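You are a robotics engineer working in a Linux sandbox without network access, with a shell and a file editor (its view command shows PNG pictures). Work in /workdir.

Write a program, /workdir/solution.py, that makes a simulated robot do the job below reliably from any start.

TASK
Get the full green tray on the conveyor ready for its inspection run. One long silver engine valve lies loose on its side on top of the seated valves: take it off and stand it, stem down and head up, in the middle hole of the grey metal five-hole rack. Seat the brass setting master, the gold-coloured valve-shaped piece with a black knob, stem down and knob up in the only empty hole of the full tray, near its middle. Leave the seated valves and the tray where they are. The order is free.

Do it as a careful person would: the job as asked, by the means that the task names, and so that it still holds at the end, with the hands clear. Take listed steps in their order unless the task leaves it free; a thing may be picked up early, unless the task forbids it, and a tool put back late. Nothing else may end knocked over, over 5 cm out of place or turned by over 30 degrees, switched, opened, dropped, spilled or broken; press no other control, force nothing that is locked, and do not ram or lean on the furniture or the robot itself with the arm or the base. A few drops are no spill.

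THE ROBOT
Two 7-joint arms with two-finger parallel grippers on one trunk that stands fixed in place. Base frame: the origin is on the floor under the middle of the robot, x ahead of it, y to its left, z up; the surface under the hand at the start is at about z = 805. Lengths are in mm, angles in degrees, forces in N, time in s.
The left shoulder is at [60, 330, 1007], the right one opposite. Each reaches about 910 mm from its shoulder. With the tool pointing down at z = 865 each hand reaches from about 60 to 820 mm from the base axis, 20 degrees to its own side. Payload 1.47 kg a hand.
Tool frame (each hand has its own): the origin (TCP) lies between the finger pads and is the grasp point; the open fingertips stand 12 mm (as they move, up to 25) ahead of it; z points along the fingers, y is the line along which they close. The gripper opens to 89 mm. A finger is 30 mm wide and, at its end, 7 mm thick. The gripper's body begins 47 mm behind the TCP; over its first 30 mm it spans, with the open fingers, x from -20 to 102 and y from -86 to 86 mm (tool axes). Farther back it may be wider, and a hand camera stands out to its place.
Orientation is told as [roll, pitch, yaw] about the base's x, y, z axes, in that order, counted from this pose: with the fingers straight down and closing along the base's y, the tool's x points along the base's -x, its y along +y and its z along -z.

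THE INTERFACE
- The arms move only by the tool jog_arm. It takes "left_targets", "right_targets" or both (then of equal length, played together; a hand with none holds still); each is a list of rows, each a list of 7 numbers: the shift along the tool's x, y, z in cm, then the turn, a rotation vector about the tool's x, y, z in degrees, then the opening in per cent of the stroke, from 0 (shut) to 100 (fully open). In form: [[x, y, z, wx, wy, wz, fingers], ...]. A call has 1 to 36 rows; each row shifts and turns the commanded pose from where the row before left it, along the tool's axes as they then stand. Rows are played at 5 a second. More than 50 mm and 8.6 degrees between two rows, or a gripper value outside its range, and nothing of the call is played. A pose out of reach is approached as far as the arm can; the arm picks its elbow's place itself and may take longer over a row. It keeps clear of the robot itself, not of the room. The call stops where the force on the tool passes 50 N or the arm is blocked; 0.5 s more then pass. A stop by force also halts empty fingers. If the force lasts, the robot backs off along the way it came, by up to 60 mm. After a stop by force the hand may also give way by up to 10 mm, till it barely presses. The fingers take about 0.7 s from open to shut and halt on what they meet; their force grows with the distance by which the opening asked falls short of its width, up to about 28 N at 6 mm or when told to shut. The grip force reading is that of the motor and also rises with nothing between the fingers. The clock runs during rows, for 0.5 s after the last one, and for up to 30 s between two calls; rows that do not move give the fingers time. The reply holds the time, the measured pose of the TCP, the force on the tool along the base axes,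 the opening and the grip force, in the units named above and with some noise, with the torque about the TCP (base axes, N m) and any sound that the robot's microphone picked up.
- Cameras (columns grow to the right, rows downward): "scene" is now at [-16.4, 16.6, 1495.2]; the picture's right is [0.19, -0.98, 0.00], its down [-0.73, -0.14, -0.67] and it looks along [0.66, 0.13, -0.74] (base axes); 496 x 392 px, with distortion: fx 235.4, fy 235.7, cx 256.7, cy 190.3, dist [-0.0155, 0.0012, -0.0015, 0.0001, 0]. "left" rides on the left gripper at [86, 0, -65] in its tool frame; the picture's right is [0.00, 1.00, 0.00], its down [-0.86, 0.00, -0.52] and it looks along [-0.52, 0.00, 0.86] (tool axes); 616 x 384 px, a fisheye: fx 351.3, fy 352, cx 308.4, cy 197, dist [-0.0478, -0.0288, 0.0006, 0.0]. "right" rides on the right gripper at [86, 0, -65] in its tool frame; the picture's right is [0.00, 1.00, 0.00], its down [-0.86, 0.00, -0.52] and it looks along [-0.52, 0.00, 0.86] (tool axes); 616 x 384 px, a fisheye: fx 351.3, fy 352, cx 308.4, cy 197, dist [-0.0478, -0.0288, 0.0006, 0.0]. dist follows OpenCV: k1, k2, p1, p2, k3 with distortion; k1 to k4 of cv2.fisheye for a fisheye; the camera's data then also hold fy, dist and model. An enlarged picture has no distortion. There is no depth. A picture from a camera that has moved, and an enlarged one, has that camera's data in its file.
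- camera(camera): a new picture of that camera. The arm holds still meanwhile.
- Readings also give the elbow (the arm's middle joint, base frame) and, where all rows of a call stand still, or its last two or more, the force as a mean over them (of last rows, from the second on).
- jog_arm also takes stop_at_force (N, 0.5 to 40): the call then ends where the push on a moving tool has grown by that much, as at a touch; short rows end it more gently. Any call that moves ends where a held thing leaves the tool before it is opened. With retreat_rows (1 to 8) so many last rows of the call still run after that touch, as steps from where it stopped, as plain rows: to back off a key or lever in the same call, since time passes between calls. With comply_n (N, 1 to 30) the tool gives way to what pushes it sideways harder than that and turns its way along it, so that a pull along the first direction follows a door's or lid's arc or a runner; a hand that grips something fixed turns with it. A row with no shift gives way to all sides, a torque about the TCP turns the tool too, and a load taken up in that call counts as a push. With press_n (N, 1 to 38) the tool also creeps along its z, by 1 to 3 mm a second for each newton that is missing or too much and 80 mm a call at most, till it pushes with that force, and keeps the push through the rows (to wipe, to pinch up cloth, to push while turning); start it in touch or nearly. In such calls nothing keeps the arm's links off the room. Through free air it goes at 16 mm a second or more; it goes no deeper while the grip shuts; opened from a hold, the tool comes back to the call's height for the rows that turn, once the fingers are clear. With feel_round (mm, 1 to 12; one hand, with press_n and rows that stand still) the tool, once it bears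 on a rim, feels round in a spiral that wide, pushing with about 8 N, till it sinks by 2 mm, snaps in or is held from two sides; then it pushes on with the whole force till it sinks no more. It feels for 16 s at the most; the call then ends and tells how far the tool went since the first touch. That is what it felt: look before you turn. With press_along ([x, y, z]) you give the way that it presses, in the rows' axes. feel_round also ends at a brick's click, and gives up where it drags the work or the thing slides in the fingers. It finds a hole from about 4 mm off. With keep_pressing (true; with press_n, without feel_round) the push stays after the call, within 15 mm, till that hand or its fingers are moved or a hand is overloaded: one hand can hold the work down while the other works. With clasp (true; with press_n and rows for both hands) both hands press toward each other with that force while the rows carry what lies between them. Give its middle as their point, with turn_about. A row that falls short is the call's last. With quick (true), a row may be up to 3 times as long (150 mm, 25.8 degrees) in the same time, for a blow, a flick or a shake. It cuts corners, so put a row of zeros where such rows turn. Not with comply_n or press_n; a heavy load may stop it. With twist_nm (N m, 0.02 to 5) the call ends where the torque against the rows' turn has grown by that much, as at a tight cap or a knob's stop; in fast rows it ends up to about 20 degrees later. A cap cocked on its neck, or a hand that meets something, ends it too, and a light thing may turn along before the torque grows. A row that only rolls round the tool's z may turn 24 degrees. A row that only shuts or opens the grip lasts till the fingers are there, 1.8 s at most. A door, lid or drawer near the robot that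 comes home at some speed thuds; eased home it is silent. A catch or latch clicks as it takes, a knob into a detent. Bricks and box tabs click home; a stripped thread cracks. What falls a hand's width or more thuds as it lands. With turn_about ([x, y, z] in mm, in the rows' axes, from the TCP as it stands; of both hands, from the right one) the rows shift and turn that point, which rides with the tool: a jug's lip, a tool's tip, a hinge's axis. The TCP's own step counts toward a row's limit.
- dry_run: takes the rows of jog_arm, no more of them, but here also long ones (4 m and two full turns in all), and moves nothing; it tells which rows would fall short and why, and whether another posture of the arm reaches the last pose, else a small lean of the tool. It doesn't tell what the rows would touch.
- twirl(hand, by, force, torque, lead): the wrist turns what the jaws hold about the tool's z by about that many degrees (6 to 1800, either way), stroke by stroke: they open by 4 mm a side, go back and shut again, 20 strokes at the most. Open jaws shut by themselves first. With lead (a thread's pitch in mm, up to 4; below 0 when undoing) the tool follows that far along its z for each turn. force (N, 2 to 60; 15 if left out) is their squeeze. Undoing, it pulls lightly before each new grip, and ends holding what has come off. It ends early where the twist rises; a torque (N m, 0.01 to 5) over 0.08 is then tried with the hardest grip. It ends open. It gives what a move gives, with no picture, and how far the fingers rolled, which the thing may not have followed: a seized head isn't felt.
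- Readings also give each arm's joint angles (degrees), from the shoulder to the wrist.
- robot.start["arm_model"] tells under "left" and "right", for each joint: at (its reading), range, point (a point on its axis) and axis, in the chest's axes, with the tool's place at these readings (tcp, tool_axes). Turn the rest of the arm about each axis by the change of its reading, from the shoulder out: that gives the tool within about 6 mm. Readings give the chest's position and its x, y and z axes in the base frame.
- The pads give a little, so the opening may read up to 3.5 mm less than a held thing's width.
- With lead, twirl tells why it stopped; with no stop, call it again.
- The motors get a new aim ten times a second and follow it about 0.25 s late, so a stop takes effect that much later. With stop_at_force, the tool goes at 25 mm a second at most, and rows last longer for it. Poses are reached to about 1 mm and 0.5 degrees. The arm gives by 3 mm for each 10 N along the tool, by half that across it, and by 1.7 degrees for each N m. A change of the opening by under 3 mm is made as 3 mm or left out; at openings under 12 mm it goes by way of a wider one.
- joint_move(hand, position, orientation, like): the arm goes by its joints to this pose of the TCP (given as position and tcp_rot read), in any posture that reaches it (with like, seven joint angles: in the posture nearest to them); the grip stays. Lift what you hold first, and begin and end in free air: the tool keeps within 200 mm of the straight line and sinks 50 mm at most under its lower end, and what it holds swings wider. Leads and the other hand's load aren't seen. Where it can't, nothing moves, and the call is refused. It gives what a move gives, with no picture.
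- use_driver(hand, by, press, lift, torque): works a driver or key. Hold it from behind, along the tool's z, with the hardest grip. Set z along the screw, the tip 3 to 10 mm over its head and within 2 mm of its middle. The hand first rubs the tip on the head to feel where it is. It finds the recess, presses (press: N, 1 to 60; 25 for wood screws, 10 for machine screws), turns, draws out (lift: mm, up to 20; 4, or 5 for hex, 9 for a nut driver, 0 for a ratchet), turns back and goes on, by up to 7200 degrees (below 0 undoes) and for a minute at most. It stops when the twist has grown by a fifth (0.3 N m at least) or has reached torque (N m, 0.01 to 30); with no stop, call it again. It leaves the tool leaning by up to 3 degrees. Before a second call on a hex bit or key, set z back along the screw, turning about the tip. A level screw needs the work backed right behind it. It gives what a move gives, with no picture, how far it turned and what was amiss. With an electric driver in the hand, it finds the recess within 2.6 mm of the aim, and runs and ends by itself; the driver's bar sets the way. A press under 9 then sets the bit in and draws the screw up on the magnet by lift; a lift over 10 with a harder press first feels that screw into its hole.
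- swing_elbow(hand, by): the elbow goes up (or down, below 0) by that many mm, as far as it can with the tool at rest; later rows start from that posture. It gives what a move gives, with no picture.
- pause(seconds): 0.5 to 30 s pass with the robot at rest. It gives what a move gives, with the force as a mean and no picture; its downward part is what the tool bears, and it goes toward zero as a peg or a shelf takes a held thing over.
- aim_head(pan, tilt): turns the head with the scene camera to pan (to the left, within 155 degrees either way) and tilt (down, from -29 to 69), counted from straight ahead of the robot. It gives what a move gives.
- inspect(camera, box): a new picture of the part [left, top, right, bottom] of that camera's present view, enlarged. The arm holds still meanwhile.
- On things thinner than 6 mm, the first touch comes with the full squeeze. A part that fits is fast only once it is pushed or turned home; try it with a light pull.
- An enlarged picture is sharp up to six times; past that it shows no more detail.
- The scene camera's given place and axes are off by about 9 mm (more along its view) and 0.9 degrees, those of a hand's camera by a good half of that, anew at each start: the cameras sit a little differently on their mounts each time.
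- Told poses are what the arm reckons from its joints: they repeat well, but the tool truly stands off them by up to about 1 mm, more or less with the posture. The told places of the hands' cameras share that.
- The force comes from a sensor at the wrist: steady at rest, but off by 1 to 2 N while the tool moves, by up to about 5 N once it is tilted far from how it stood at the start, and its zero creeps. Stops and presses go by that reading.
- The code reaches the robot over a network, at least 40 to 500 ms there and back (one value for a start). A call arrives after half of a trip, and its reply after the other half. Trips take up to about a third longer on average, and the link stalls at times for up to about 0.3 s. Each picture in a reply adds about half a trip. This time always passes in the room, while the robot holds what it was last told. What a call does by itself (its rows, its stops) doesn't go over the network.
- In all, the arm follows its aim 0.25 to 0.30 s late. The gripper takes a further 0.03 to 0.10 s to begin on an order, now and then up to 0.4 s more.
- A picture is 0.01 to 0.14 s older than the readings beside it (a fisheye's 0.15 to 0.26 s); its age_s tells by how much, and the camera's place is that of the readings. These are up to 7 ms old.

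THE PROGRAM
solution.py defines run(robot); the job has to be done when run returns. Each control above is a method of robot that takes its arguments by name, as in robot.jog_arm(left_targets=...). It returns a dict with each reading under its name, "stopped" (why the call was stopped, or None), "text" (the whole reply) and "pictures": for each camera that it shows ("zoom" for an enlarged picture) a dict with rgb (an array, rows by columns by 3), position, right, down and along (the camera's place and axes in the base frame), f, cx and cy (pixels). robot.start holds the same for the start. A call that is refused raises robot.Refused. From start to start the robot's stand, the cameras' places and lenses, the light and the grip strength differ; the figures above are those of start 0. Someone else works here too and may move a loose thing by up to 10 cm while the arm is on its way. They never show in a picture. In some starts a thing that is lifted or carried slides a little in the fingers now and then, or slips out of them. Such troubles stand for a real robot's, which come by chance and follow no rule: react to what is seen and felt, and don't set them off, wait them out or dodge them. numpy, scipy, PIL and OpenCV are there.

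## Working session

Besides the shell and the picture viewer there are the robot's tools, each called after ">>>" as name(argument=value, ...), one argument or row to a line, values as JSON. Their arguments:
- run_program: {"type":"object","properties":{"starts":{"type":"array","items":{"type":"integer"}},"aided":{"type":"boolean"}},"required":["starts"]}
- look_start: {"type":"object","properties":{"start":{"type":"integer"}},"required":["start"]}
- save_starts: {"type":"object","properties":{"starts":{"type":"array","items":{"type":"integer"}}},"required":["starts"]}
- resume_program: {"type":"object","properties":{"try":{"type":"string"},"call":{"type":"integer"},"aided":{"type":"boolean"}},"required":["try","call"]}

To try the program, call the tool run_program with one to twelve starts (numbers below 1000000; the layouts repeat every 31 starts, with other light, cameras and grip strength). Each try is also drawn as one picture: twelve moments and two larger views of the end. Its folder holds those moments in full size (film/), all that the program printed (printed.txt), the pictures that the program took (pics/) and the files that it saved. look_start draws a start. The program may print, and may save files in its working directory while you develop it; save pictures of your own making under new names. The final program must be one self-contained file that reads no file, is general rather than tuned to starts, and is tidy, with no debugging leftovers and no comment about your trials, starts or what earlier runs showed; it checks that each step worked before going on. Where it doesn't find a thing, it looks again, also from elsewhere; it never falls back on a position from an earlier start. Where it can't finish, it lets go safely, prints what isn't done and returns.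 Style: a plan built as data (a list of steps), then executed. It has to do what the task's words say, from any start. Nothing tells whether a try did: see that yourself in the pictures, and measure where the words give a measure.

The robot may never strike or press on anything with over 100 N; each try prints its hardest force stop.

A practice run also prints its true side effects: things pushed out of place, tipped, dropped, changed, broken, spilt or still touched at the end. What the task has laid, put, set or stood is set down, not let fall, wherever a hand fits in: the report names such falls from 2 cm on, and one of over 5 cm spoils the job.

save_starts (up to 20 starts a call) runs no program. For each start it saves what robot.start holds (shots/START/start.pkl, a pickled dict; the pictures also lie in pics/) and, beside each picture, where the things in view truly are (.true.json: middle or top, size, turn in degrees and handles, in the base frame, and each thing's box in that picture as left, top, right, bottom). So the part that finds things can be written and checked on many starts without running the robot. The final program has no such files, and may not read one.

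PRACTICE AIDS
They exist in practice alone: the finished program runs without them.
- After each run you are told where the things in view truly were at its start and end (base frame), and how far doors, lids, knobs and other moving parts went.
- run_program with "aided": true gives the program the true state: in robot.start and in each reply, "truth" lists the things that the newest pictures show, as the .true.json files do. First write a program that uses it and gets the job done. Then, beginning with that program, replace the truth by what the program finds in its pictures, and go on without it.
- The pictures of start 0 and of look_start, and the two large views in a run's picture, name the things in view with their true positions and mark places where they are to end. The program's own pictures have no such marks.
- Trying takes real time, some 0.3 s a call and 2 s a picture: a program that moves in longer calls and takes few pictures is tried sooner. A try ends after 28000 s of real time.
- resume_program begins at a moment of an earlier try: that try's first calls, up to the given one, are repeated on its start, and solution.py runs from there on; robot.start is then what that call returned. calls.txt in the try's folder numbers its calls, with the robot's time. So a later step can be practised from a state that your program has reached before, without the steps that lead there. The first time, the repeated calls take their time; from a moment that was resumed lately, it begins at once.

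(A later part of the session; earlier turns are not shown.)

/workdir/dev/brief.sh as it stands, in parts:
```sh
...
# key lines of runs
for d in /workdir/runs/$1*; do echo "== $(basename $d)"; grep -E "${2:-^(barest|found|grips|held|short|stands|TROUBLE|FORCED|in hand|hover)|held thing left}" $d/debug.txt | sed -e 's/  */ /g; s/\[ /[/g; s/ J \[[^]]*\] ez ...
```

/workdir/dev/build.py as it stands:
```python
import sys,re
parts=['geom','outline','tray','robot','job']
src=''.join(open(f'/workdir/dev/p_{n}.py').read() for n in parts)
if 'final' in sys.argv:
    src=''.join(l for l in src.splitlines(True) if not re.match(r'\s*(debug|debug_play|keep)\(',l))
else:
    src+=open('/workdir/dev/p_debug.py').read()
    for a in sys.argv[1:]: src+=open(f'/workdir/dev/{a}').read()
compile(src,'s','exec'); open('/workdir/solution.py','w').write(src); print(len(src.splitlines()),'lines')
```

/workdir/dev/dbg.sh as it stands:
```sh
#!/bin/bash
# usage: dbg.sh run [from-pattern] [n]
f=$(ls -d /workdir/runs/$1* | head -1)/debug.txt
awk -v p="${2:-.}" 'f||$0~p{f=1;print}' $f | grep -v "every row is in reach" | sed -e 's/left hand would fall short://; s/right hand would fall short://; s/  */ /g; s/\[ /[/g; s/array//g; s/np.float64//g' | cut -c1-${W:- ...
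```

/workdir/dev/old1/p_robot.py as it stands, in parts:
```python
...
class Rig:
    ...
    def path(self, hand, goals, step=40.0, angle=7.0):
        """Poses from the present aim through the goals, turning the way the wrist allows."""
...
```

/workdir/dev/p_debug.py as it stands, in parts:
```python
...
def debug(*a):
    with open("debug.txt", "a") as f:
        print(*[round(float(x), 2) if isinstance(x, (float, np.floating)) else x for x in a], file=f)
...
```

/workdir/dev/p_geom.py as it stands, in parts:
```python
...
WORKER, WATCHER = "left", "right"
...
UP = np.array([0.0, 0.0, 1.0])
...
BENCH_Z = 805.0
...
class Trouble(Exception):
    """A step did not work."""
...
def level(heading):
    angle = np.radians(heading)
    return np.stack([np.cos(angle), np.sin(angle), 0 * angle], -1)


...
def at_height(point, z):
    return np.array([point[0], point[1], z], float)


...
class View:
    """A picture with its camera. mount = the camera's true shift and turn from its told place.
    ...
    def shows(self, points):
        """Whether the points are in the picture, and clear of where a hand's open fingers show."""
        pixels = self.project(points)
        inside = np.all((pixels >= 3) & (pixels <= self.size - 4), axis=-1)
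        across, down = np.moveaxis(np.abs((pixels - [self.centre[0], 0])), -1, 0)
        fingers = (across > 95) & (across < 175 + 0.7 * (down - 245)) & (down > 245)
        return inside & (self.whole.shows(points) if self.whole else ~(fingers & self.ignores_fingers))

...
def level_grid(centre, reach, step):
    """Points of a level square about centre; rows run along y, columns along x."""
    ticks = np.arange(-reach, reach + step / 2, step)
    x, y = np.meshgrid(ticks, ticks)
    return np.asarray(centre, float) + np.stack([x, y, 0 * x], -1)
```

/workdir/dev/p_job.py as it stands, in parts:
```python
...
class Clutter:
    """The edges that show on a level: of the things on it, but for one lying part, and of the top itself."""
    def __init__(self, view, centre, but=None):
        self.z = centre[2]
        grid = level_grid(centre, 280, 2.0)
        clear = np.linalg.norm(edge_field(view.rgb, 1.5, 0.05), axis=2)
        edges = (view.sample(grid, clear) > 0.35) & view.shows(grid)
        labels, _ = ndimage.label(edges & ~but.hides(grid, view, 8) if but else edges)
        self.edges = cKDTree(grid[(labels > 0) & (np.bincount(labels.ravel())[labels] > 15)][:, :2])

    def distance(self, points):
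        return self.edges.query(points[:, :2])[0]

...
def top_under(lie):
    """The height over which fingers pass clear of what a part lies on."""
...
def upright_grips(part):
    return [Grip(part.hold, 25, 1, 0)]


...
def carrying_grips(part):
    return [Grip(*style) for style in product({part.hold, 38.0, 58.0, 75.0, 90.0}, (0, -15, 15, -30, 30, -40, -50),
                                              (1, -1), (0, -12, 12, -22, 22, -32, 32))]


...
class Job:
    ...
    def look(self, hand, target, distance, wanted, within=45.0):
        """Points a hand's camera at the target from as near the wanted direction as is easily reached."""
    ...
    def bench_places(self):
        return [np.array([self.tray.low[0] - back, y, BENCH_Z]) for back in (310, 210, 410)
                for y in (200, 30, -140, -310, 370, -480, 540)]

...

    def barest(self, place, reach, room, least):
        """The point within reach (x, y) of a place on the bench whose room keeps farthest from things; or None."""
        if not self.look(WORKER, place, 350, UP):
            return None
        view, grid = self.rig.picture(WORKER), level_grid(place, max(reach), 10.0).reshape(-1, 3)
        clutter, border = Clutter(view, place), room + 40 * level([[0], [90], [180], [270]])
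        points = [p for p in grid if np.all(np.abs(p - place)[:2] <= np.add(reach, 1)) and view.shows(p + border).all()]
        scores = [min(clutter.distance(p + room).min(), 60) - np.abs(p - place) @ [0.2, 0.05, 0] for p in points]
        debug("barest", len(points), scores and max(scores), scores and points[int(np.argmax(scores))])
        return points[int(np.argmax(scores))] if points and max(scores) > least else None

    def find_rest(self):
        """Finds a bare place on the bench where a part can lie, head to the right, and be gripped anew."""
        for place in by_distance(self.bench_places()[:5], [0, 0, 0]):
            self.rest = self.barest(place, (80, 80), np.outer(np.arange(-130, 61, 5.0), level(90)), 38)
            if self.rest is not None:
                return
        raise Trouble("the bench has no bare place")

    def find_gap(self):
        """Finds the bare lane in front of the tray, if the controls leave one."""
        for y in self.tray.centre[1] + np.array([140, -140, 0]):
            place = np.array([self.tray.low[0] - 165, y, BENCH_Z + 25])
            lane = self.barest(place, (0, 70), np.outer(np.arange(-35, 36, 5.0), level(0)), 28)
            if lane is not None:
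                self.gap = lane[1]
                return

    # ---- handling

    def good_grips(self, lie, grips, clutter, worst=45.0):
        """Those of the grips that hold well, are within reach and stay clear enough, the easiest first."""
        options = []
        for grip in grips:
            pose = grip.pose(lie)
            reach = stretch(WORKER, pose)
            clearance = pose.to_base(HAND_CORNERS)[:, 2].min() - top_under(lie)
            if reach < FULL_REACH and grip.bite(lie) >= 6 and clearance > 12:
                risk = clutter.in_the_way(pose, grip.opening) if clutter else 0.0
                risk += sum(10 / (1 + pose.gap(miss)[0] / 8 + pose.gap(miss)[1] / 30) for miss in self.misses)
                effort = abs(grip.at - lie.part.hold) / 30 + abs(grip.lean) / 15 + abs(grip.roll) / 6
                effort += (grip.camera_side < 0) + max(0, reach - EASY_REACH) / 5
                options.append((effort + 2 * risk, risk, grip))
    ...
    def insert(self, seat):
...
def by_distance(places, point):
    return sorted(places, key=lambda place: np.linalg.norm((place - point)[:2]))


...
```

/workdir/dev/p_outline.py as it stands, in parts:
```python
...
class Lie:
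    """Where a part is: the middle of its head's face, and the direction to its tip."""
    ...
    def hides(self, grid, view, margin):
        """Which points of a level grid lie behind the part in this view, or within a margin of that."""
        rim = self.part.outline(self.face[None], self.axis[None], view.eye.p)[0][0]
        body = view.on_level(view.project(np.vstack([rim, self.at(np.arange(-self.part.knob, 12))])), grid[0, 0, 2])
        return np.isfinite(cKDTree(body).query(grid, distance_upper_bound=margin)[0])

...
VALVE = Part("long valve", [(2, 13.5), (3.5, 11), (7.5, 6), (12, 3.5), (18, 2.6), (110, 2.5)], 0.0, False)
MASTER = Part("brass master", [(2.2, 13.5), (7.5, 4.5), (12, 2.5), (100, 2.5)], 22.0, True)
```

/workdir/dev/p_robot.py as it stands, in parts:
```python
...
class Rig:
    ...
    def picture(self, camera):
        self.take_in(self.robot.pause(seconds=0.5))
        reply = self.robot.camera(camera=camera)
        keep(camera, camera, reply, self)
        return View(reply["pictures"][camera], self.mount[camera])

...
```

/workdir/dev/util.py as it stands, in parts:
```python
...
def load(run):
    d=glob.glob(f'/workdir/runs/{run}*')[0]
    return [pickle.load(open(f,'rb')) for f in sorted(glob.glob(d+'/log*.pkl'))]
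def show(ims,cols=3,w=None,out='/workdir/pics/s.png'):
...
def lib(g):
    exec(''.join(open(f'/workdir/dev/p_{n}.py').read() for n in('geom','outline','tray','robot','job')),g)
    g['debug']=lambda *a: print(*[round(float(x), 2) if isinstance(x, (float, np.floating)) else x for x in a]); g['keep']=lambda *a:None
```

View /workdir/pics/s.png

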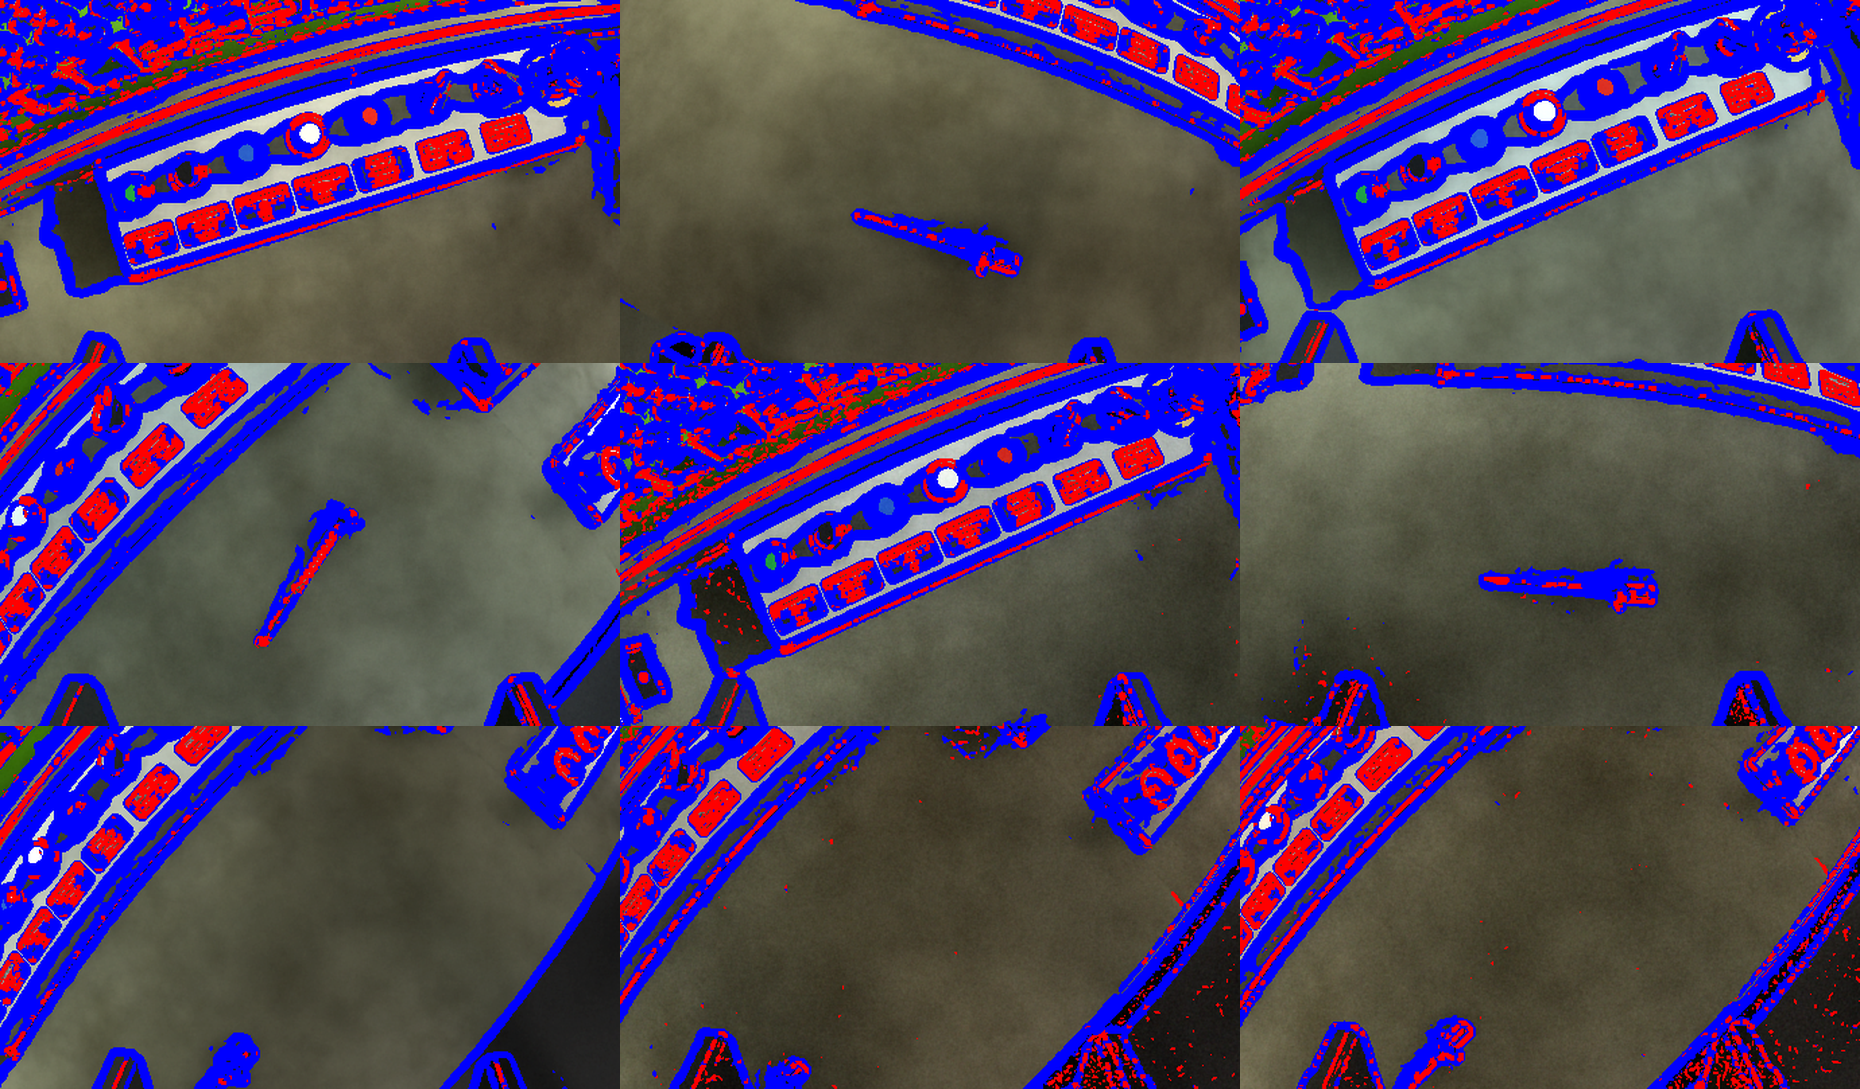

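```bash
cd /workdir/dev; python3 - <<'EOF'
J='p_job.py'
s=open(J).read()
s=s.replace('''        self.edges = cKDTree(grid[(labels > 0) & (np.bincount(labels.ravel())[labels] > 15)][:, :2])
''','''        beyond_shadow = labels[~but.hides(grid, view, 25)] if but else labels.ravel()
        real = np.bincount(beyond_shadow, minlength=labels.max() + 1) > 15
        self.edges = cKDTree(grid[(labels > 0) & real[labels]][:, :2])
''')
a=s.index("    def barest("); b=s.index("    # ---- handling")
s=s[:a]+'''    def find_rest(self):
        """Finds a bare place on the bench where a part can lie, head to the right, and be gripped anew."""
        room = np.outer(np.arange(-130, 61, 5.0), level(90))
        for place in by_distance(self.bench_places()[:5], [0, 0, 0]):
            if not self.look(WORKER, place, 350, UP):
                continue
            view = self.rig.picture(WORKER)
            clutter = Clutter(view, place)
            middles = [p for p in level_grid(place, 80, 10.0).reshape(-1, 3)
                       if all(view.shows(p + room + [side, 0, 0]).all() for side in (-50, 0, 50))]
            scores = [min(clutter.distance(p + room).min(), 60) - np.abs(p - place) @ [0.2, 0.1, 0] for p in middles]
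            debug("barest", len(middles), scores and max(scores), scores and middles[int(np.argmax(scores))])
            if middles and max(scores) > 38:
                self.rest = middles[int(np.argmax(scores))]
                return
        raise Trouble("the bench has no bare place")

    def find_gap(self):
        """Finds the barest lane across the row of controls in front of the tray."""
        lanes = []
        for shift in (-120, 120):
            place = np.array([self.tray.low[0] - 135, self.tray.centre[1] + shift, BENCH_Z + 35])
            if self.look(WORKER, place, 350, UP):
                edges = Clutter(self.rig.picture(WORKER), place).edges.data
                across = edges[np.abs(edges[:, 0] - place[0]) < 30, 1]
                lanes += [(np.exp(-((across - y) / 40) ** 2).sum(), y) for y in place[1] + np.arange(-120, 121, 5)
                          if self.tray.low[1] + 20 < y < self.tray.high[1] - 20]
        self.gap = min(lanes)[1] if lanes else None
        debug("barest lane", self.gap, np.array(lanes)[::6].round().tolist())

'''+s[b:]
open(J,'w').write(s)
EOF
cat > t22.py <<'EOF'
from util import *
lib(globals())
class R: start=None
for run,x,y0 in (('019_start0',679,198),('019_start1',679,148),('019_start2',629,148)):
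    L=load(run); E=[e for e in L if e['by'][1]=='find_gap']; lanes=[]
    for e,sh in zip(E,(120,-120)):
        place=np.array([x-135,y0+sh,840.]); edges=Clutter(View(e['pic'],e['mount']),place).edges.data
        across = edges[np.abs(edges[:, 0] - place[0]) < 30, 1]
        lanes += [(np.exp(-((across - y) / 40) ** 2).sum(), y) for y in place[1] + np.arange(-120, 121, 5) if abs(y-y0)<202]
    print(min(lanes), [int(a) for a,b in sorted(lanes,key=lambda t:t[1])[::4]])
L=load('019_start1'); T=[e for e in L if e['by'][0]=='take']
for e,part,face,tip in ((T[0],VALVE,[426.2,-53.63,818.15],[401.08,52.89,807.14]),(T[1],VALVE,[348.9,-64.25,818.2],[363.92,44.16,807.2]),(T[2],MASTER,[358.97,132.03,818.81],[359.26,231.41,807.66]),(T[-1] if len(T)<5 else T[3],MASTER,[485.33,140.42,819.4],[475.61,239.19,807.16])):
    v=View(e['pic'],e['mount']); lie=Lie(part,face,np.array(tip)-face); print(v.eye.p)
    c=Clutter(v,at_height(lie.middle,top_under(lie)),lie); j=Job(R()); j.good_grips(lie,upright_grips(part),c); j.good_grips(lie,carrying_grips(part),c)
EOF
python3 t22.py
```

```text
(np.float64(226.38306301512543), np.float64(398.0)) [733, 745, 731, 728, 742, 754, 743, 680, 553, 393, 793, 790, 788, 788, 788, 774, 709, 566, 394, 281, 233]
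(np.float64(184.15186059256044), np.float64(348.0)) [692, 704, 692, 694, 713, 730, 723, 657, 520, 345, 779, 777, 777, 776, 770, 749, 677, 526, 351, 236, 190]
(np.float64(211.37663117469765), np.float64(348.0)) [736, 735, 711, 703, 715, 727, 726, 689, 589, 420, 796, 793, 789, 786, 782, 771, 711, 570, 396, 276, 220]
[ 409.62   -0.94 1134.37]
grips [(1.7, 0.0, (38.0, 25, 1, 0))]
grips [(0.0, 0.0, (38.0, 0, 1, 0)), (0.7, 0.0, (58.0, 0, 1, 0)), (1.0, 0.0, (38.0, -15, 1, 0)), (1.0, 0.0, (38.0, 0, -1, 0))]
[ 356.79  181.31 1134.77]
grips [(2.8, 0.6, (38.0, 25, 1, 0))]
grips [(0.0, 0.0, (38.0, 0, 1, 0)), (0.7, 0.0, (58.0, 0, 1, 0)), (1.0, 0.0, (38.0, -15, 1, 0)), (1.0, 0.0, (38.0, 0, -1, 0))]
[ 477.36  188.39 1134.66]
grips [(1.7, 0.0, (-11.0, 25, 1, 0))]
grips [(0.0, 0.0, (-11.0, 0, 1, 0)), (1.0, 0.0, (-11.0, -15, 1, 0)), (1.0, 0.0, (-11.0, 0, -1, 0)), (1.0, 0.0, (-11.0, 15, 1, 0))]
[ 369.29   59.13 1133.58]
grips [(20.7, 9.5, (-11.0, 25, 1, 0))]
grips [(4.2, 0.3, (38.0, 0, 1, -12)), (4.3, 0.0, (58.0, 0, 1, -12)), (4.6, 0.0, (38.0, -15, 1, -12)), (5.1, 1.1, (75.0, 0, 1, 0))]
```

```bash
cd /workdir/dev; python3 - <<'EOF'
J='p_job.py'
s=open(J).read()
a=s.index("    def find_gap("); b=s.index("    # ---- handling")
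s=s[:a]+'''    def find_gap(self):
        """Finds the barest lane across the row of controls in front of the tray."""
        lanes, (front, right, _), left = [], self.tray.low, self.tray.high[1]
        for place in np.linspace([front - 135, right + 70, BENCH_Z + 35], [front - 135, left - 70, BENCH_Z + 35], 3):
            if self.look(WORKER, place, 350, UP):
                view = self.rig.picture(WORKER)
                edges = Clutter(view, place).edges.data
                across = edges[np.abs(edges[:, 0] - place[0]) < 30, 1]
                for y in np.clip(place[1] + np.arange(-70, 71, 5), right + 20, left - 20):
                    if view.shows(level_grid([place[0], y, place[2]], 45, 15)).all():
                        lanes.append((np.exp(-((across - y) / 40) ** 2).sum(), y))
        self.gap = min(lanes)[1] if lanes else None
        debug("barest lane", self.gap, np.array(lanes)[::8].round().tolist())

'''+s[b:]
open(J,'w').write(s)
EOF
python3 build.py x_drop.py
```

```text
1506 lines
```

>>> run_program(
  starts=[0,5,6],
  aided=true,
)

```text
start 0: the program ran to its end; ended at 1976 s after 863 calls; force stops 0; side effects: infeed in button was pressed out of turn; picture: runs/020_start0/film.png
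truly, at the start (base frame, mm): long engine valve middle [770.0, 45.0, 938.0], turned 180.0 degrees; third rack hole top [315.0, -275.0, 813.0], turned 0.0 degrees; brass setting master middle [360.0, 220.0, 814.0], turned 0.0 degrees; gauge power button middle [455.0, -177.0, 857.0], slid to -0.0 (shut 0.0, open 4.0); gauge set button middle [455.0, -223.0, 857.0], slid to -0.0 (shut 0.0, open 4.0); leak tester flap middle [573.0, -360.0, 1016.0], turned to 100.0 degrees (shut 0.0, open 100.0); valve sample rack middle [315.0, -275.0, 826.0], turned 0.0 degrees; conveyor emergency stop middle [572.0, -50.0, 893.0], slid to 0.0 (shut 0.0, open 8.0); leak test button middle [445.0, -390.0, 851.0], slid to -0.0 (shut 0.0, open 4.0); power switch middle [578.0, 10.0, 872.0], turned to 90.0 degrees (shut 0.0, open 90.0); outfeed out button middle [578.0, 160.0, 865.0], slid to -0.0 (shut 0.0, open 4.0); outfeed in button middle [578.0, 205.0, 865.0], slid to -0.0 (shut 0.0, open 4.0); belt stop button middle [578.0, 115.0, 865.0], slid to -0.0 (shut 0.0, open 4.0); tray clamp switch middle [578.0, 65.0, 872.0], turned to 0.0 degrees (shut 0.0, open 90.0); infeed out button middle [578.0, 250.0, 865.0], slid to -0.0 (shut 0.0, open 4.0); infeed in button middle [578.0, 295.0, 865.0], slid to -0.0 (shut 0.0, open 4.0)
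truly, at the end (base frame, mm): long engine valve middle [319.0, -276.0, 868.0], turned 56.0 degrees; third rack hole top [315.0, -275.0, 813.0], turned 0.0 degrees; brass setting master middle [368.0, 27.0, 814.0], turned -10.0 degrees; middle hole of the full tray top [818.0, 660.0, 834.0], turned 0.0 degrees; reject bin middle [330.0, -550.0, 835.0], turned 2.0 degrees; rework bin middle [330.0, -670.0, 835.0], turned -3.0 degrees; first clamp rod middle [596.0, 487.0, 874.0], slid to -0.0 (shut 0.0, open 32.0); infeed in button middle [578.0, 295.0, 865.0], slid to -0.0 (shut 0.0, open 4.0); magnetic lifter middle [413.0, -454.0, 814.0], turned 80.0 degrees; leak test button middle [445.0, -390.0, 851.0], slid to -0.0 (shut 0.0, open 4.0); leak tester flap middle [573.0, -360.0, 1016.0], turned to 100.0 degrees (shut 0.0, open 100.0); infeed out button middle [578.0, 250.0, 865.0], slid to -0.0 (shut 0.0, open 4.0); air lever middle [550.0, -540.0, 871.0], turned to 90.0 degrees (shut 0.0, open 90.0); outfeed in button middle [578.0, 205.0, 865.0], slid to -0.0 (shut 0.0, open 4.0); engine valve middle [679.0, 519.0, 882.0], turned 0.0 degrees; valve sample rack middle [315.0, -275.0, 826.0], turned 0.0 degrees
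truly, parts that move: gauge power button slides from 0 (shut) to 4 (open) mm: -0 at the start, -0 to -0 on the way, -0 at the end; gauge set button slides from 0 (shut) to 4 (open) mm: -0 at the start, -0 to -0 on the way, -0 at the end; leak tester flap turns from 0 (shut) to 100 (open) degrees: 100 at the start, 100 to 100 on the way, 100 at the end; conveyor emergency stop slides from 0 (shut) to 8 (open) mm: 0 at the start, 0 to 0 on the way, 0 at the end; leak test button slides from 0 (shut) to 4 (open) mm: -0 at the start, -0 to -0 on the way, -0 at the end; power switch turns from 0 (shut) to 90 (open) degrees: 90 at the start, 90 to 90 on the way, 90 at the end; outfeed out button slides from 0 (shut) to 4 (open) mm: -0 at the start, -0 to -0 on the way, -0 at the end; outfeed in button slides from 0 (shut) to 4 (open) mm: -0 at the start, -0 to -0 on the way, -0 at the end
forced drop l [668. 380. 975.]
Trying to stand the loose valve in the rack's middle hole: the long valve slipped out of the fingers.
Trying to stand the loose valve in the rack's middle hole: the fingers shut to 0.0 mm, not on the long valve.
Trying to stand the loose valve in the rack's middle hole: the fingers shut to 0.0 mm, not on the long valve.
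forced drop l [368.  -1. 887.]
Trying to stand the loose valve in the rack's middle hole: the long valve slipped out of the fingers.
forced drop b [522. 380. 970.]
Trying to seat the brass master in the tray's empty hole: the brass master slipped out of the fingers.
Trying to seat the brass master in the tray's empty hole: the hole is no longer where it was seen.
Trying to seat the brass master in the tray's empty hole: the hole is no longer where it was seen.
Trying to seat the brass master in the tray's empty hole: the hole is no longer where it was seen.
Trying to seat the brass master in the tray's empty hole: the hole is no longer where it was seen.
Trying to seat the brass master in the tray's empty hole: the hole is no longer where it was seen.
Trying to seat the brass master in the tray's empty hole: the hole is no longer where it was seen.
Not done: seat the brass master in the tray's empty hole.

start 5: the program ran to its end; ended at 966 s after 436 calls; force stops 1, the hardest at 53 N; side effects: none; picture: runs/020_start5/film.png
truly, at the start (base frame, mm): long engine valve middle [720.0, -5.0, 938.0], turned 180.0 degrees; third rack hole top [265.0, -325.0, 813.0], turned 0.0 degrees; brass setting master middle [310.0, 170.0, 814.0], turned 0.0 degrees; gauge power button middle [405.0, -227.0, 857.0], slid to -0.0 (shut 0.0, open 4.0); gauge set button middle [405.0, -273.0, 857.0], slid to -0.0 (shut 0.0, open 4.0); conveyor emergency stop middle [522.0, -100.0, 893.0], slid to 0.0 (shut 0.0, open 8.0); leak tester flap middle [523.0, -410.0, 1016.0], turned to 100.0 degrees (shut 0.0, open 100.0); power switch middle [528.0, -40.0, 872.0], turned to 90.0 degrees (shut 0.0, open 90.0); valve sample rack middle [265.0, -325.0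, 826.0], turned 0.0 degrees; outfeed out button middle [528.0, 110.0, 865.0], slid to -0.0 (shut 0.0, open 4.0); belt stop button middle [528.0, 65.0, 865.0], slid to -0.0 (shut 0.0, open 4.0); outfeed in button middle [528.0, 155.0, 865.0], slid to -0.0 (shut 0.0, open 4.0); tray clamp switch middle [528.0, 15.0, 872.0], turned to 0.0 degrees (shut 0.0, open 90.0); infeed out button middle [528.0, 200.0, 865.0], slid to -0.0 (shut 0.0, open 4.0); engine valve middle [629.0, 88.0, 882.0], turned 0.0 degrees; engine valve middle [629.0, 135.0, 882.0], turned 0.0 degrees
truly, at the end (base frame, mm): long engine valve middle [261.0, -325.0, 868.0], turned -61.0 degrees; third rack hole top [265.0, -325.0, 813.0], turned 0.0 degrees; brass setting master middle [766.0, 88.0, 891.0], turned 133.0 degrees; leak tester flap middle [523.0, -410.0, 1016.0], turned to 100.0 degrees (shut 0.0, open 100.0); reject bin middle [280.0, -600.0, 835.0], turned 2.0 degrees; first clamp rod middle [546.0, 437.0, 874.0], slid to -0.0 (shut 0.0, open 32.0); leak test button middle [395.0, -440.0, 851.0], slid to -0.0 (shut 0.0, open 4.0); magnetic lifter middle [363.0, -504.0, 814.0], turned 80.0 degrees; engine valve middle [621.0, 369.0, 882.0], turned 1.0 degrees; rework bin middle [280.0, -720.0, 835.0], turned -3.0 degrees; infeed in button middle [528.0, 245.0, 865.0], slid to -0.0 (shut 0.0, open 4.0); air lever middle [500.0, -590.0, 871.0], turned to 90.0 degrees (shut 0.0, open 90.0); engine valve middle [622.0, 322.0, 882.0], turned 1.0 degrees; engine valve middle [644.0, 346.0, 882.0], turned 1.0 degrees; valve sample rack middle [265.0, -325.0, 826.0], turned 0.0 degrees; engine valve middle [622.0, 275.0, 882.0], turned 1.0 degrees
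truly, parts that move: gauge power button slides from 0 (shut) to 4 (open) mm: -0 at the start, -0 to -0 on the way, -0 at the end; gauge set button slides from 0 (shut) to 4 (open) mm: -0 at the start, -0 to -0 on the way, -0 at the end; conveyor emergency stop slides from 0 (shut) to 8 (open) mm: 0 at the start, 0 to 0 on the way, 0 at the end; leak tester flap turns from 0 (shut) to 100 (open) degrees: 100 at the start, 100 to 100 on the way, 100 at the end; power switch turns from 0 (shut) to 90 (open) degrees: 90 at the start, 90 to 90 on the way, 90 at the end; outfeed out button slides from 0 (shut) to 4 (open) mm: -0 at the start, -0 to -0 on the way, -0 at the end; belt stop button slides from 0 (shut) to 4 (open) mm: -0 at the start, -0 to -0 on the way, -0 at the end; outfeed in button slides from 0 (shut) to 4 (open) mm: -0 at the start, -0 to -0 on the way, -0 at the end
forced drop l [683. 214. 976.]
Trying to stand the loose valve in the rack's middle hole: the long valve slipped out of the fingers.
forced drop l [ 286. -206.  919.]
Trying to stand the loose valve in the rack's middle hole: the long valve slipped out of the fingers.
forced drop b [ 581.  329. 1003.]
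Trying to seat the brass master in the tray's empty hole: the brass master slipped out of the fingers.
Trying to seat the brass master in the tray's empty hole: the fingers met something on the way down.
Done.

start 6: the program ran to its end; ended at 856 s after 422 calls; force stops 0; side effects: none; picture: runs/020_start6/film.png
truly, at the start (base frame, mm): long engine valve middle [770.0, 45.0, 938.0], turned 180.0 degrees; third rack hole top [315.0, -275.0, 813.0], turned 0.0 degrees; brass setting master middle [360.0, 220.0, 814.0], turned 0.0 degrees; gauge power button middle [455.0, -177.0, 857.0], slid to -0.0 (shut 0.0, open 4.0); gauge set button middle [455.0, -223.0, 857.0], slid to -0.0 (shut 0.0, open 4.0); conveyor emergency stop middle [572.0, -50.0, 893.0], slid to 0.0 (shut 0.0, open 8.0); leak tester flap middle [573.0, -360.0, 1016.0], turned to 100.0 degrees (shut 0.0, open 100.0); belt stop button middle [578.0, 115.0, 865.0], slid to -0.0 (shut 0.0, open 4.0); tray clamp switch middle [578.0, 65.0, 872.0], turned to 0.0 degrees (shut 0.0, open 90.0); outfeed out button middle [578.0, 160.0, 865.0], slid to -0.0 (shut 0.0, open 4.0); power switch middle [578.0, 10.0, 872.0], turned to 90.0 degrees (shut 0.0, open 90.0); outfeed in button middle [578.0, 205.0, 865.0], slid to -0.0 (shut 0.0, open 4.0); valve sample rack middle [315.0, -275.0, 826.0], turned 0.0 degrees; infeed out button middle [578.0, 250.0, 865.0], slid to -0.0 (shut 0.0, open 4.0); infeed in button middle [578.0, 295.0, 865.0], slid to -0.0 (shut 0.0, open 4.0); engine valve middle [679.0, 138.0, 882.0], turned 0.0 degrees
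truly, at the end (base frame, mm): long engine valve middle [315.0, -271.0, 868.0], turned 24.0 degrees; third rack hole top [315.0, -275.0, 813.0], turned 0.0 degrees; brass setting master middle [820.0, 138.0, 891.0], turned 66.0 degrees; reject bin middle [330.0, -550.0, 835.0], turned 2.0 degrees; rework bin middle [330.0, -670.0, 835.0], turned -3.0 degrees; first clamp rod middle [596.0, 487.0, 874.0], slid to -0.0 (shut 0.0, open 32.0); infeed in button middle [578.0, 295.0, 865.0], slid to -0.0 (shut 0.0, open 4.0); magnetic lifter middle [413.0, -454.0, 814.0], turned 80.0 degrees; leak test button middle [445.0, -390.0, 851.0], slid to -0.0 (shut 0.0, open 4.0); leak tester flap middle [573.0, -360.0, 1016.0], turned to 100.0 degrees (shut 0.0, open 100.0); infeed out button middle [578.0, 250.0, 865.0], slid to -0.0 (shut 0.0, open 4.0); air lever middle [550.0, -540.0, 871.0], turned to 90.0 degrees (shut 0.0, open 90.0); engine valve middle [679.0, 420.0, 882.0], turned 0.0 degrees; engine valve middle [679.0, 373.0, 882.0], turned 0.0 degrees; outfeed in button middle [578.0, 205.0, 865.0], slid to -0.0 (shut 0.0, open 4.0); engine valve middle [679.0, 326.0, 882.0], turned 0.0 degrees
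truly, parts that move: gauge power button slides from 0 (shut) to 4 (open) mm: -0 at the start, -0 to -0 on the way, -0 at the end; gauge set button slides from 0 (shut) to 4 (open) mm: -0 at the start, -0 to -0 on the way, -0 at the end; conveyor emergency stop slides from 0 (shut) to 8 (open) mm: 0 at the start, 0 to 0 on the way, 0 at the end; leak tester flap turns from 0 (shut) to 100 (open) degrees: 100 at the start, 100 to 100 on the way, 100 at the end; belt stop button slides from 0 (shut) to 4 (open) mm: -0 at the start, -0 to -0 on the way, -0 at the end; tray clamp switch turns from 0 (shut) to 90 (open) degrees: 0 at the start, 0 to 0 on the way, 0 at the end; outfeed out button slides from 0 (shut) to 4 (open) mm: -0 at the start, -0 to -0 on the way, -0 at the end; power switch turns from 0 (shut) to 90 (open) degrees: 90 at the start, 90 to 90 on the way, 90 at the end
forced drop l [391.  96. 878.]
Trying to stand the loose valve in the rack's middle hole: the long valve slipped out of the fingers.
forced drop l [ 326. -217.  927.]
Trying to stand the loose valve in the rack's middle hole: the long valve slipped out of the fingers.
Trying to stand the loose valve in the rack's middle hole: the long valve slipped out of the fingers.
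forced drop b [ 730.  353. 1011.]
Trying to seat the brass master in the tray's empty hole: the brass master slipped out of the fingers.
Done.
```

```bash
cd /workdir/dev; grep lane /workdir/runs/020*/debug.txt | cut -c1-250; W=175 ./dbg.sh 020_start0 "FORCED DROP brass" 200 | grep -v -e "^spot" -e "^colour" | sed 's/ ez [0-9]*//' | head -32; echo; W=175 ./dbg.sh 020_start5 "FORCED DROP brass" 200 | grep -v -e "^spot" -e "^colour" | sed 's/ ez [0-9]*//'| head -48
```

```text
/workdir/runs/020_start0/debug.txt:barest lane 380.41 [[702.0, -4.0], [715.0, 16.0], [695.0, 56.0], [719.0, 96.0], [751.0, 138.0], [755.0, 178.0], [762.0, 218.0], [740.0, 275.0], [685.0, 315.0], [365.0, 355.0], [235.0, 380.0]]
/workdir/runs/020_start5/debug.txt:barest lane 329.31 [[711.0, -59.0], [719.0, -39.0], [689.0, 1.0], [727.0, 41.0], [771.0, 90.0], [774.0, 130.0], [790.0, 170.0], [797.0, 214.0], [754.0, 254.0], [451.0, 294.0], [246.0, 329.0]]
/workdir/runs/020_start6/debug.txt:barest lane 377.21 [[723.0, -8.0], [747.0, 12.0], [732.0, 52.0], [750.0, 92.0], [782.0, 140.0], [781.0, 180.0], [787.0, 220.0], [783.0, 267.0], [722.0, 307.0], [412.0, 347.0], [235.0, 377.0]]
FORCED DROP brass master [521.9 380.41 970.34] [-0.12 0.86 -0.5 ]
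TROUBLE seat the brass master in the tray's empty hole the brass master slipped out of the fingers
play 648.0 recover l [547. 322.4 1032.3] off [0. 0. 0.] J [-8 -11 10 124 -3 50 -66] F [-0.3, -0.1, 0.7] open 12.0 
play 649.9 withdraw l [526. 317.7 1108.9] off [0.1 -0.2 0.8] J [-8 -16 10 116 -2 63 -67] F [-0.2, -0.2, -0.1] open 12.0 
play 651.8 withdraw l [526.1 317.5 1109.7] off [0.2 -0.5 -0.1] J [-8 -16 10 116 -2 63 -67] F [-0.2, -0.6, 0.2] open 88.8 
play 654.7 park l [330. 420. 1130.] off [-0.2 1. -0.1] J [-16 -36 -2 122 -1 94 -68] F [-0.2, -0.2, 0.4] open 88.8 
play 657.9 overview l [544.7 254.8 1134.2] off [0.4 0.2 -0.8] J [-20 -23 24 122 15 48 -11] F [-0.3, 0.1, 1.2] open 88.8 
pic 58 zoom left overview [('l', 319, -276, 868, 56, 5), ('b', 543, 352, 842, -98, 54)]
play 685.5 <genexpr> l [638.6 292.7 1005.6] off [-0.3 -0.8 0.3] J [-6 33 32 71 -41 96 33] F [-0.3, -0.2, 0.4] open 88.8 
pic 59 zoom left find [('l', 319, -276, 868, 56, 5), ('b', 543, 352, 842, -98, 54)]
play 689.9 <genexpr> l [440.4 199.4 1016. ] off [-0.1 0.6 0.2] J [-6 -31 45 146 -45 52 55] F [-0.2, -0.1, 0.4] open 88.8 
pic 60 zoom left find [('l', 319, -276, 868, 56, 5), ('b', 543, 352, 842, -98, 54)]
best_fit [547.36 340.54 818.26] [503.3 429.83 808.93] 0.05 free [542.47 355.01 761.49] [507.23 433.87 811.88] 0.07
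found brass master [547.36 340.54 818.26] [503.3 429.83 808.93] 0.05
play 698.4 overview l [329.1 260.3 1083.9] off [-0.3 -0.6 -0.4] J [26 -69 -6 156 -11 62 10] F [-0.1, 0.0, 0.9] open 88.8 
pic 61 zoom left overview [('l', 319, -276, 868, 56, 5), ('b', 543, 352, 842, -98, 54)]
play 731.9 <genexpr> l [540.6 333.8 996.4] off [0.2 1.5 -0.8] J [10 -13 -6 134 -27 39 25] F [-0.4, -0.5, 0.5] open 88.8 
pic 62 zoom left find [('l', 319, -276, 868, 56, 5), ('b', 543, 352, 842, -98, 54)]
play 737.0 <genexpr> l [284.4 67.7 1023.4] off [0.3 -2.2 -1.7] J [16 -30 67 143 -47 76 70] F [-0.1, 0.2, 0.4] open 88.8 
pic 63 zoom left find [('l', 319, -276, 868, 56, 5), ('b', 543, 352, 842, -98, 54)]
best_fit [576.38 338.59 818.37] [507.8 410.47 806.97] 0.04 free [589.72 344.3 795.8 ] [540.75 420.99 754.3 ] 0.04
found brass master [576.38 338.59 818.37] [507.8 410.47 806.97] 0.04
play 746.5 <genexpr> l [494.1 347.6 990.8] off [0.3 0.7 2.3] J [24 -28 -26 147 -27 33 20] F [-0.2, 0.0, 0.6] open 88.8 
pic 64 zoom left find [('l', 319, -276, 868, 56, 5), ('b', 543, 352, 842, -98, 54)]
play 751.4 <genexpr> l [371.2 139.3 1021.2] off [0.8 -1.2 -0.7] J [20 -28 43 149 -57 68 64] F [-0.1, 0.0, 0.7] open 88.8 
pic 65 zoom left find [('l', 319, -276, 868, 56, 5), ('b', 543, 352, 842, -98, 54)]
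best_fit [576.06 338.2 819.31] [507.58 410.21 808.13] 0.05 free [552.56 323.04 867.69] [507.96 399.83 821.71] 0.12
found brass master [576.06 338.2 819.31] [507.58 410.21 808.13] 0.05
play 760.6 <genexpr> l [540.7 333.5 996.4] off [0.6 0.7 0.6] J [13 -13 -8 134 -28 39 26] F [-0.1, -0.3, 0.3] open 88.8 
pic 66 zoom left find [('l', 319, -276, 868, 56, 5), ('b', 543, 352, 842, -98, 54)]
play 765.8 <genexpr> l [283.9 67.8 1023.4] off [-0.1 0. -0.3] J [19 -29 64 144 -48 77 70] F [-0.6, -0.2, 0.3] open 88.8 
pic 67 zoom left find [('l', 319, -276, 868, 56, 5), ('b', 543, 352, 842, -98, 54)]

FORCED DROP brass master [581.39 329.38 1002.94] [-0.14 0.74 -0.66]
TROUBLE seat the brass master in the tray's empty hole the brass master slipped out of the fingers
play 638.6 recover l [607.3 280.6 1068. ] off [0. 0. 0.] J [5 -4 -1 114 3 46 -59] F [-0.7, -0.5, 0.3] open 11.9 
play 640.5 withdraw l [578.9 285.3 1141.8] off [-0.6 0.5 -0.4] J [5 -10 -1 108 2 58 -59] F [-0.5, -0.7, 0.7] open 11.9 
play 642.4 withdraw l [578.3 285.8 1141.4] off [0. -0.2 0.3] J [5 -10 -1 108 2 58 -59] F [-0.5, -0.6, 0.9] open 88.4 
play 645.6 park l [330. 420. 1130.] off [0.4 0.3 0.3] J [-3 -36 -10 122 -6 94 -62] F [-0.4, -0.7, 0.5] open 88.4 
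play 649.4 <genexpr> l [659.9 288.2 1158.9] off [0.6 -0.6 -2. ] J [-2 2 6 96 -1 52 1] F [-0.9, -0.4, 0.5] open 88.4 
pic 57 zoom left overview [('l', 261, -325, 868, -61, 5), ('b', 565, 242, 864, -5, 86)]
play 659.5 overview l [496. 206.7 1134. ] off [-0.4 0.4 -0.6] J [3 -28 10 128 9 49 -7] F [-1.1, -0.2, 0.4] open 88.4 
pic 58 zoom left overview [('l', 261, -325, 868, -61, 5), ('b', 565, 242, 864, -5, 86)]
play 688.7 <genexpr> l [581. 179.8 1004.1] off [0.2 -0. 0.5] J [0 12 29 100 -34 72 30] F [-0.9, -0.4, 0.5] open 88.4 
pic 59 zoom left find [('l', 261, -325, 868, -61, 5), ('b', 565, 242, 864, -5, 86)]
play 695.6 <genexpr> l [442.8 156.7 1005.8] off [0.1 0.2 -0.7] J [14 -4 40 131 -60 82 154] F [-1.1, 0.2, 0.6] open 88.4 
pic 60 zoom left find [('l', 261, -325, 868, -61, 5), ('b', 565, 242, 864, -5, 86)]
best_fit [560.06 204.41 820.55] [577.18 302.29 809.31] 0.08 free [557.15 204.08 867.17] [575.24 302.17 860.02] 0.72
found brass master [557.15 204.08 867.17] [575.24 302.17 860.02] 0.72
play 706.5 <genexpr> l [526.7 259.1 1093.5] off [-0.1 0.3 -0.5] J [32 -25 -20 131 -14 42 10] F [-1.3, -0.5, 0.2] open 88.4 
pic 61 left left take [('l', 261, -325, 868, -61, 5), ('b', 565, 242, 864, -5, 86)]
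grips [(112.4, 55.4, (-11.0, 25, 1, 0))]
grips [(66.6, 29.2, (75.0, -50, 1, -12)), (78.6, 35.1, (90.0, 30, -1, -12)), (78.7, 36.9, (-11.0, 30, -1, -12)), (78.8, 35.2, (90.0, 30, -1, 12))]
play 713.3 hover l [571.5 358.5 927.2] off [2.2 -0.6 6.5] J [101 -51 -106 104 2 67 -117] F [0.4, -0.9, 14.0] open 89.6 
pic 62 zoom left pick [('l', 261, -325, 868, -61, 5), ('b', 565, 242, 864, -5, 86)]
hover (75.0, -50, 1, -12) [557.06 205.08 866.71] [574.75 303.28 859.98] 0.74
play 717.0 close_on l [573.6 357.9 933.5] off [18.4 4.4 14.6] J [101 -52 -105 103 3 65 -117] F [-0.1, -1.8, 0.4] open 27.3 stopped in row 1 (left hand): the force on t
play 718.0 close_on l [570.4 311.1 888.4] off [26.3 50.3 61.3] J [102 -52 -105 102 2 65 -116] F [10.9, -4.1, 0.4] open 17.1 stopped in row 2 (left hand): the force on 
TROUBLE seat the brass master in the tray's empty hole the fingers met something on the way down
play 719.9 withdraw l [591.6 416.4 1002.7] off [-3.3 0.3 -1. ] J [100 -52 -104 92 2 78 -115] F [-0.5, -1.1, 0.9] open 15.1 ['stops so far: 1, the hardest at 53 N']
play 721.8 withdraw l [588.3 416.7 1001.7] off [0.1 0.3 -0.3] J [100 -52 -104 91 2 78 -115] F [-0.7, -0.7, 0.8] open 88.7 ['stops so far: 1, the hardest at 53 N']
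play 726.7 park l [330. 420. 1130.] off [-0.7 0.5 1.2] J [23 -41 -25 121 -16 98 -48] F [-0.4, -1.0, 0.0] open 88.7 ['stops so far: 1, the hardest at 53 N']
play 729.5 overview l [496. 206.7 1134. ] off [-0.6 -1.5 -0.4] J [22 -28 -5 128 -3 49 2] F [-1.1, -0.5, 0.4] open 88.7 ['stops so far: 1, the hardest at 53 N']
pic 63 zoom left overview [('l', 261, -325, 868, -61, 5), ('b', 565, 242, 864, -5, 86)]
play 757.1 <genexpr> l [580.8 178.7 1004.2] off [0.5 0.1 0.1] J [20 11 7 101 -30 70 27] F [-1.2, -0.6, 0.4] open 88.7 ['stops so far: 1, the hardest at 53 N']
pic 64 zoom left find [('l', 261, -325, 868, -61, 5), ('b', 565, 242, 864, -5, 86)]
play 764.0 <genexpr> l [441.9 155.6 1005.9] off [0.4 -0.7 -0.1] J [35 -3 19 130 -61 84 154] F [-1.3, -0.1, 0.2] open 88.7 ['stops so far: 1, the hardest at 53 N']
pic 65 zoom left find [('l', 261, -325, 868, -61, 5), ('b', 565, 242, 864, -5, 86)]
best_fit [560.46 204.75 820. ] [577.74 302.55 808.26] 0.07 free [557.03 203.94 867.12] [574.97 302.1 860.56] 0.65
found brass master [557.03 203.94 867.12] [574.97 302.1 860.56] 0.65
play 774.1 <genexpr> l [526.5 259. 1093.7] off [-0.1 0.3 0.3] J [48 -29 -33 131 -26 45 19] F [-0.8, -0.4, 0.4] open 88.7 ['stops so far: 1, the hardest at 53 N']
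pic 66 left left take [('l', 261, -325, 868, -61, 5), ('b', 565, 242, 864, -5, 86)]
grips [(111.5, 54.9, (-11.0, 25, 1, 0))]
grips [(79.6, 37.3, (-11.0, 30, -1, -12)), (80.6, 36.1, (90.0, 30, -1, -12)), (80.6, 36.3, (-11.0, -40, 1, 32)), (81.7, 37.2, (-11.0, -30, 1, 32))]
play 780.9 hover l [529.5 144.7 945.1] off [-0.3 0.3 0.5] J [41 9 -7 114 -35 64 134] F [-0.8, -0.5, 0.5] open 88.7 ['stops so far: 1, the hardest at 53 N']
pic 67 zoom left pick [('l', 261, -325, 868, -61, 5), ('b', 565, 242, 864, -5, 86)]
hover (-11.0, 30, -1, -12) [557.12 203.31 866.77] [574.46 301.57 860.2 ] 0.75
play 785.5 close_on l [528.9 144.9 945.5] off [0.1 0.1 0. ] J [41 9 -7 114 -35 64 134] F [-0.7, -0.4, 0.8] open 21.2 ['stops so far: 1, the hardest at 53 N']
play 788.8 close_on l [546.1 172.4 893. ] off [1.1 -0.2 0.4] J [43 14 -14 117 -36 55 135] F [-0.6, -0.1, 0.7] open 21.2 ['stops so far: 1, the hardest at 53 N']
play 791.0 close_on l [548.5 176.6 885.4] off [-0.5 -1.2 0.3] J [43 14 -14 118 -36 54 135] F [0.7, -2.3, 2.2] open 21.2 ['stops so far: 1, the hardest at 53 N']
play 792.6 close_on l [548. 175.4 885.7] off [-0.1 0.7 -0.5] J [43 14 -14 118 -36 54 135] F [-0.2, -0.6, 0.8] open 11.6 ['stops so far: 1, the hardest at 53 N']
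```

```bash
cd /workdir/dev; python3 - <<'EOF'
from util import *
A=load('020_start0'); B=load('020_start5')
show([e['pic']['rgb']*1.3 for e in (A[57],A[58],A[59],B[57],B[58],B[61])],3,560)
EOF
grep -n "infeed in button" /workdir/runs/020_start0/*.txt | cut -c1-200 | head -3; python3 - <<'EOF'
import sys; sys.path.insert(0,'/workdir/dev')
from util import *
A=load('020_start0')
for i,e in enumerate(A,1):
    t={t['name']:t for t in e['truth'] or []}
    if i>54 and i<100: 
        ev=[x['centre'] for x in e['truth'] or [] if x['name']=='engine valve'][:1]
        print(i,e['by'][0],round(e['reading']['time_s']),[np.round(t[k]['centre']).tolist() for k in t if 'middle hole' in k or 'brass' in k or 'green' in k],ev, end=' | ')
EOF
```

```text
55 find 612 [[360.0, 220.0, 814.0]] [] | 56 take 621 [[360.0, 220.0, 814.0]] [[679.0, 232.0, 882.0]] | 57 pick 629 [[360.0, 220.0, 814.0]] [[679.0, 138.0, 882.0]] | 58 overview 659 [[543.0, 352.0, 842.0]] [[679.0, 232.0, 882.0]] | 59 find 687 [[543.0, 352.0, 842.0]] [[679.0, 279.0, 882.0]] | 60 find 691 [[543.0, 352.0, 842.0]] [[679.0, 185.0, 882.0]] | 61 overview 700 [[543.0, 352.0, 842.0]] [[679.0, 279.0, 882.0]] | 62 find 733 [[543.0, 352.0, 842.0]] [[679.0, 326.0, 882.0]] | 63 find 738 [[543.0, 352.0, 842.0]] [] | 64 find 748 [[543.0, 352.0, 842.0]] [[679.0, 326.0, 882.0]] | 65 find 752 [[543.0, 352.0, 842.0]] [[679.0, 138.0, 882.0]] | 66 find 762 [[543.0, 352.0, 842.0]] [[679.0, 326.0, 882.0]] | 67 find 767 [[543.0, 352.0, 842.0]] [] | 68 overview 777 [[543.0, 352.0, 842.0]] [[725.0, 326.0, 882.0]] | 69 overview 788 [[543.0, 352.0, 842.0]] [[725.0, 185.0, 882.0]] | 70 overview 797 [[543.0, 352.0, 842.0]] [[679.0, 44.0, 882.0]] | 71 find 822 [[543.0, 352.0, 842.0]] [[679.0, 138.0, 882.0]] | 72 find 828 [[543.0, 352.0, 842.0]] [[679.0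, -3.0, 882.0]] | 73 overview 839 [[543.0, 352.0, 842.0]] [[818.0, 326.0, 882.0]] | 74 overview 852 [[543.0, 352.0, 842.0]] [[679.0, 91.0, 882.0]] | 75 overview 884 [[543.0, 352.0, 842.0]] [[795.0, 209.0, 882.0]] | 76 overview 896 [[543.0, 352.0, 842.0]] [[702.0, 68.0, 882.0]] | 77 overview 906 [[543.0, 352.0, 842.0]] [[795.0, 68.0, 882.0]] | 78 overview 915 [[543.0, 352.0, 842.0]] [[679.0, -3.0, 882.0]] | 79 overview 945 [[543.0, 352.0, 842.0]] [] | 80 find 977 [[543.0, 352.0, 842.0]] [] | 81 find 982 [[543.0, 352.0, 842.0]] [[702.0, -26.0, 882.0]] | 82 overview 992 [[543.0, 352.0, 842.0]] [[679.0, 232.0, 882.0]] | 83 find 1007 [[543.0, 352.0, 842.0]] [[679.0, 326.0, 882.0]] | 84 find 1012 [[543.0, 352.0, 842.0]] [[679.0, -3.0, 882.0]] | 85 overview 1022 [[543.0, 352.0, 842.0]] [[679.0, 44.0, 882.0]] | 86 overview 1034 [[543.0, 352.0, 842.0]] [[679.0, -3.0, 882.0]] | 87 overview 1048 [[543.0, 352.0, 842.0]] [] | 88 find 1060 [[543.0, 352.0, 842.0]] [] | 89 find 1065 [[543.0, 352.0, 842.0]] [[702.0, -26.0, 882.0]] | 90 overview 1077 [[543.0, 352.0, 842.0]] [[679.0, 373.0, 882.0]] | 91 find 1092 [[543.0, 352.0, 842.0]] [[679.0, 373.0, 882.0]] | 92 find 1098 [[543.0, 352.0, 842.0]] [[679.0, 185.0, 882.0]] | 93 take 1111 [[543.0, 352.0, 842.0]] [[679.0, 373.0, 882.0]] | 94 pick 1118 [[543.0, 352.0, 842.0]] [[679.0, 279.0, 882.0]] | Traceback (most recent call last):
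  File "<stdin>", line 8, in <module>
KeyError: 'centre'
```

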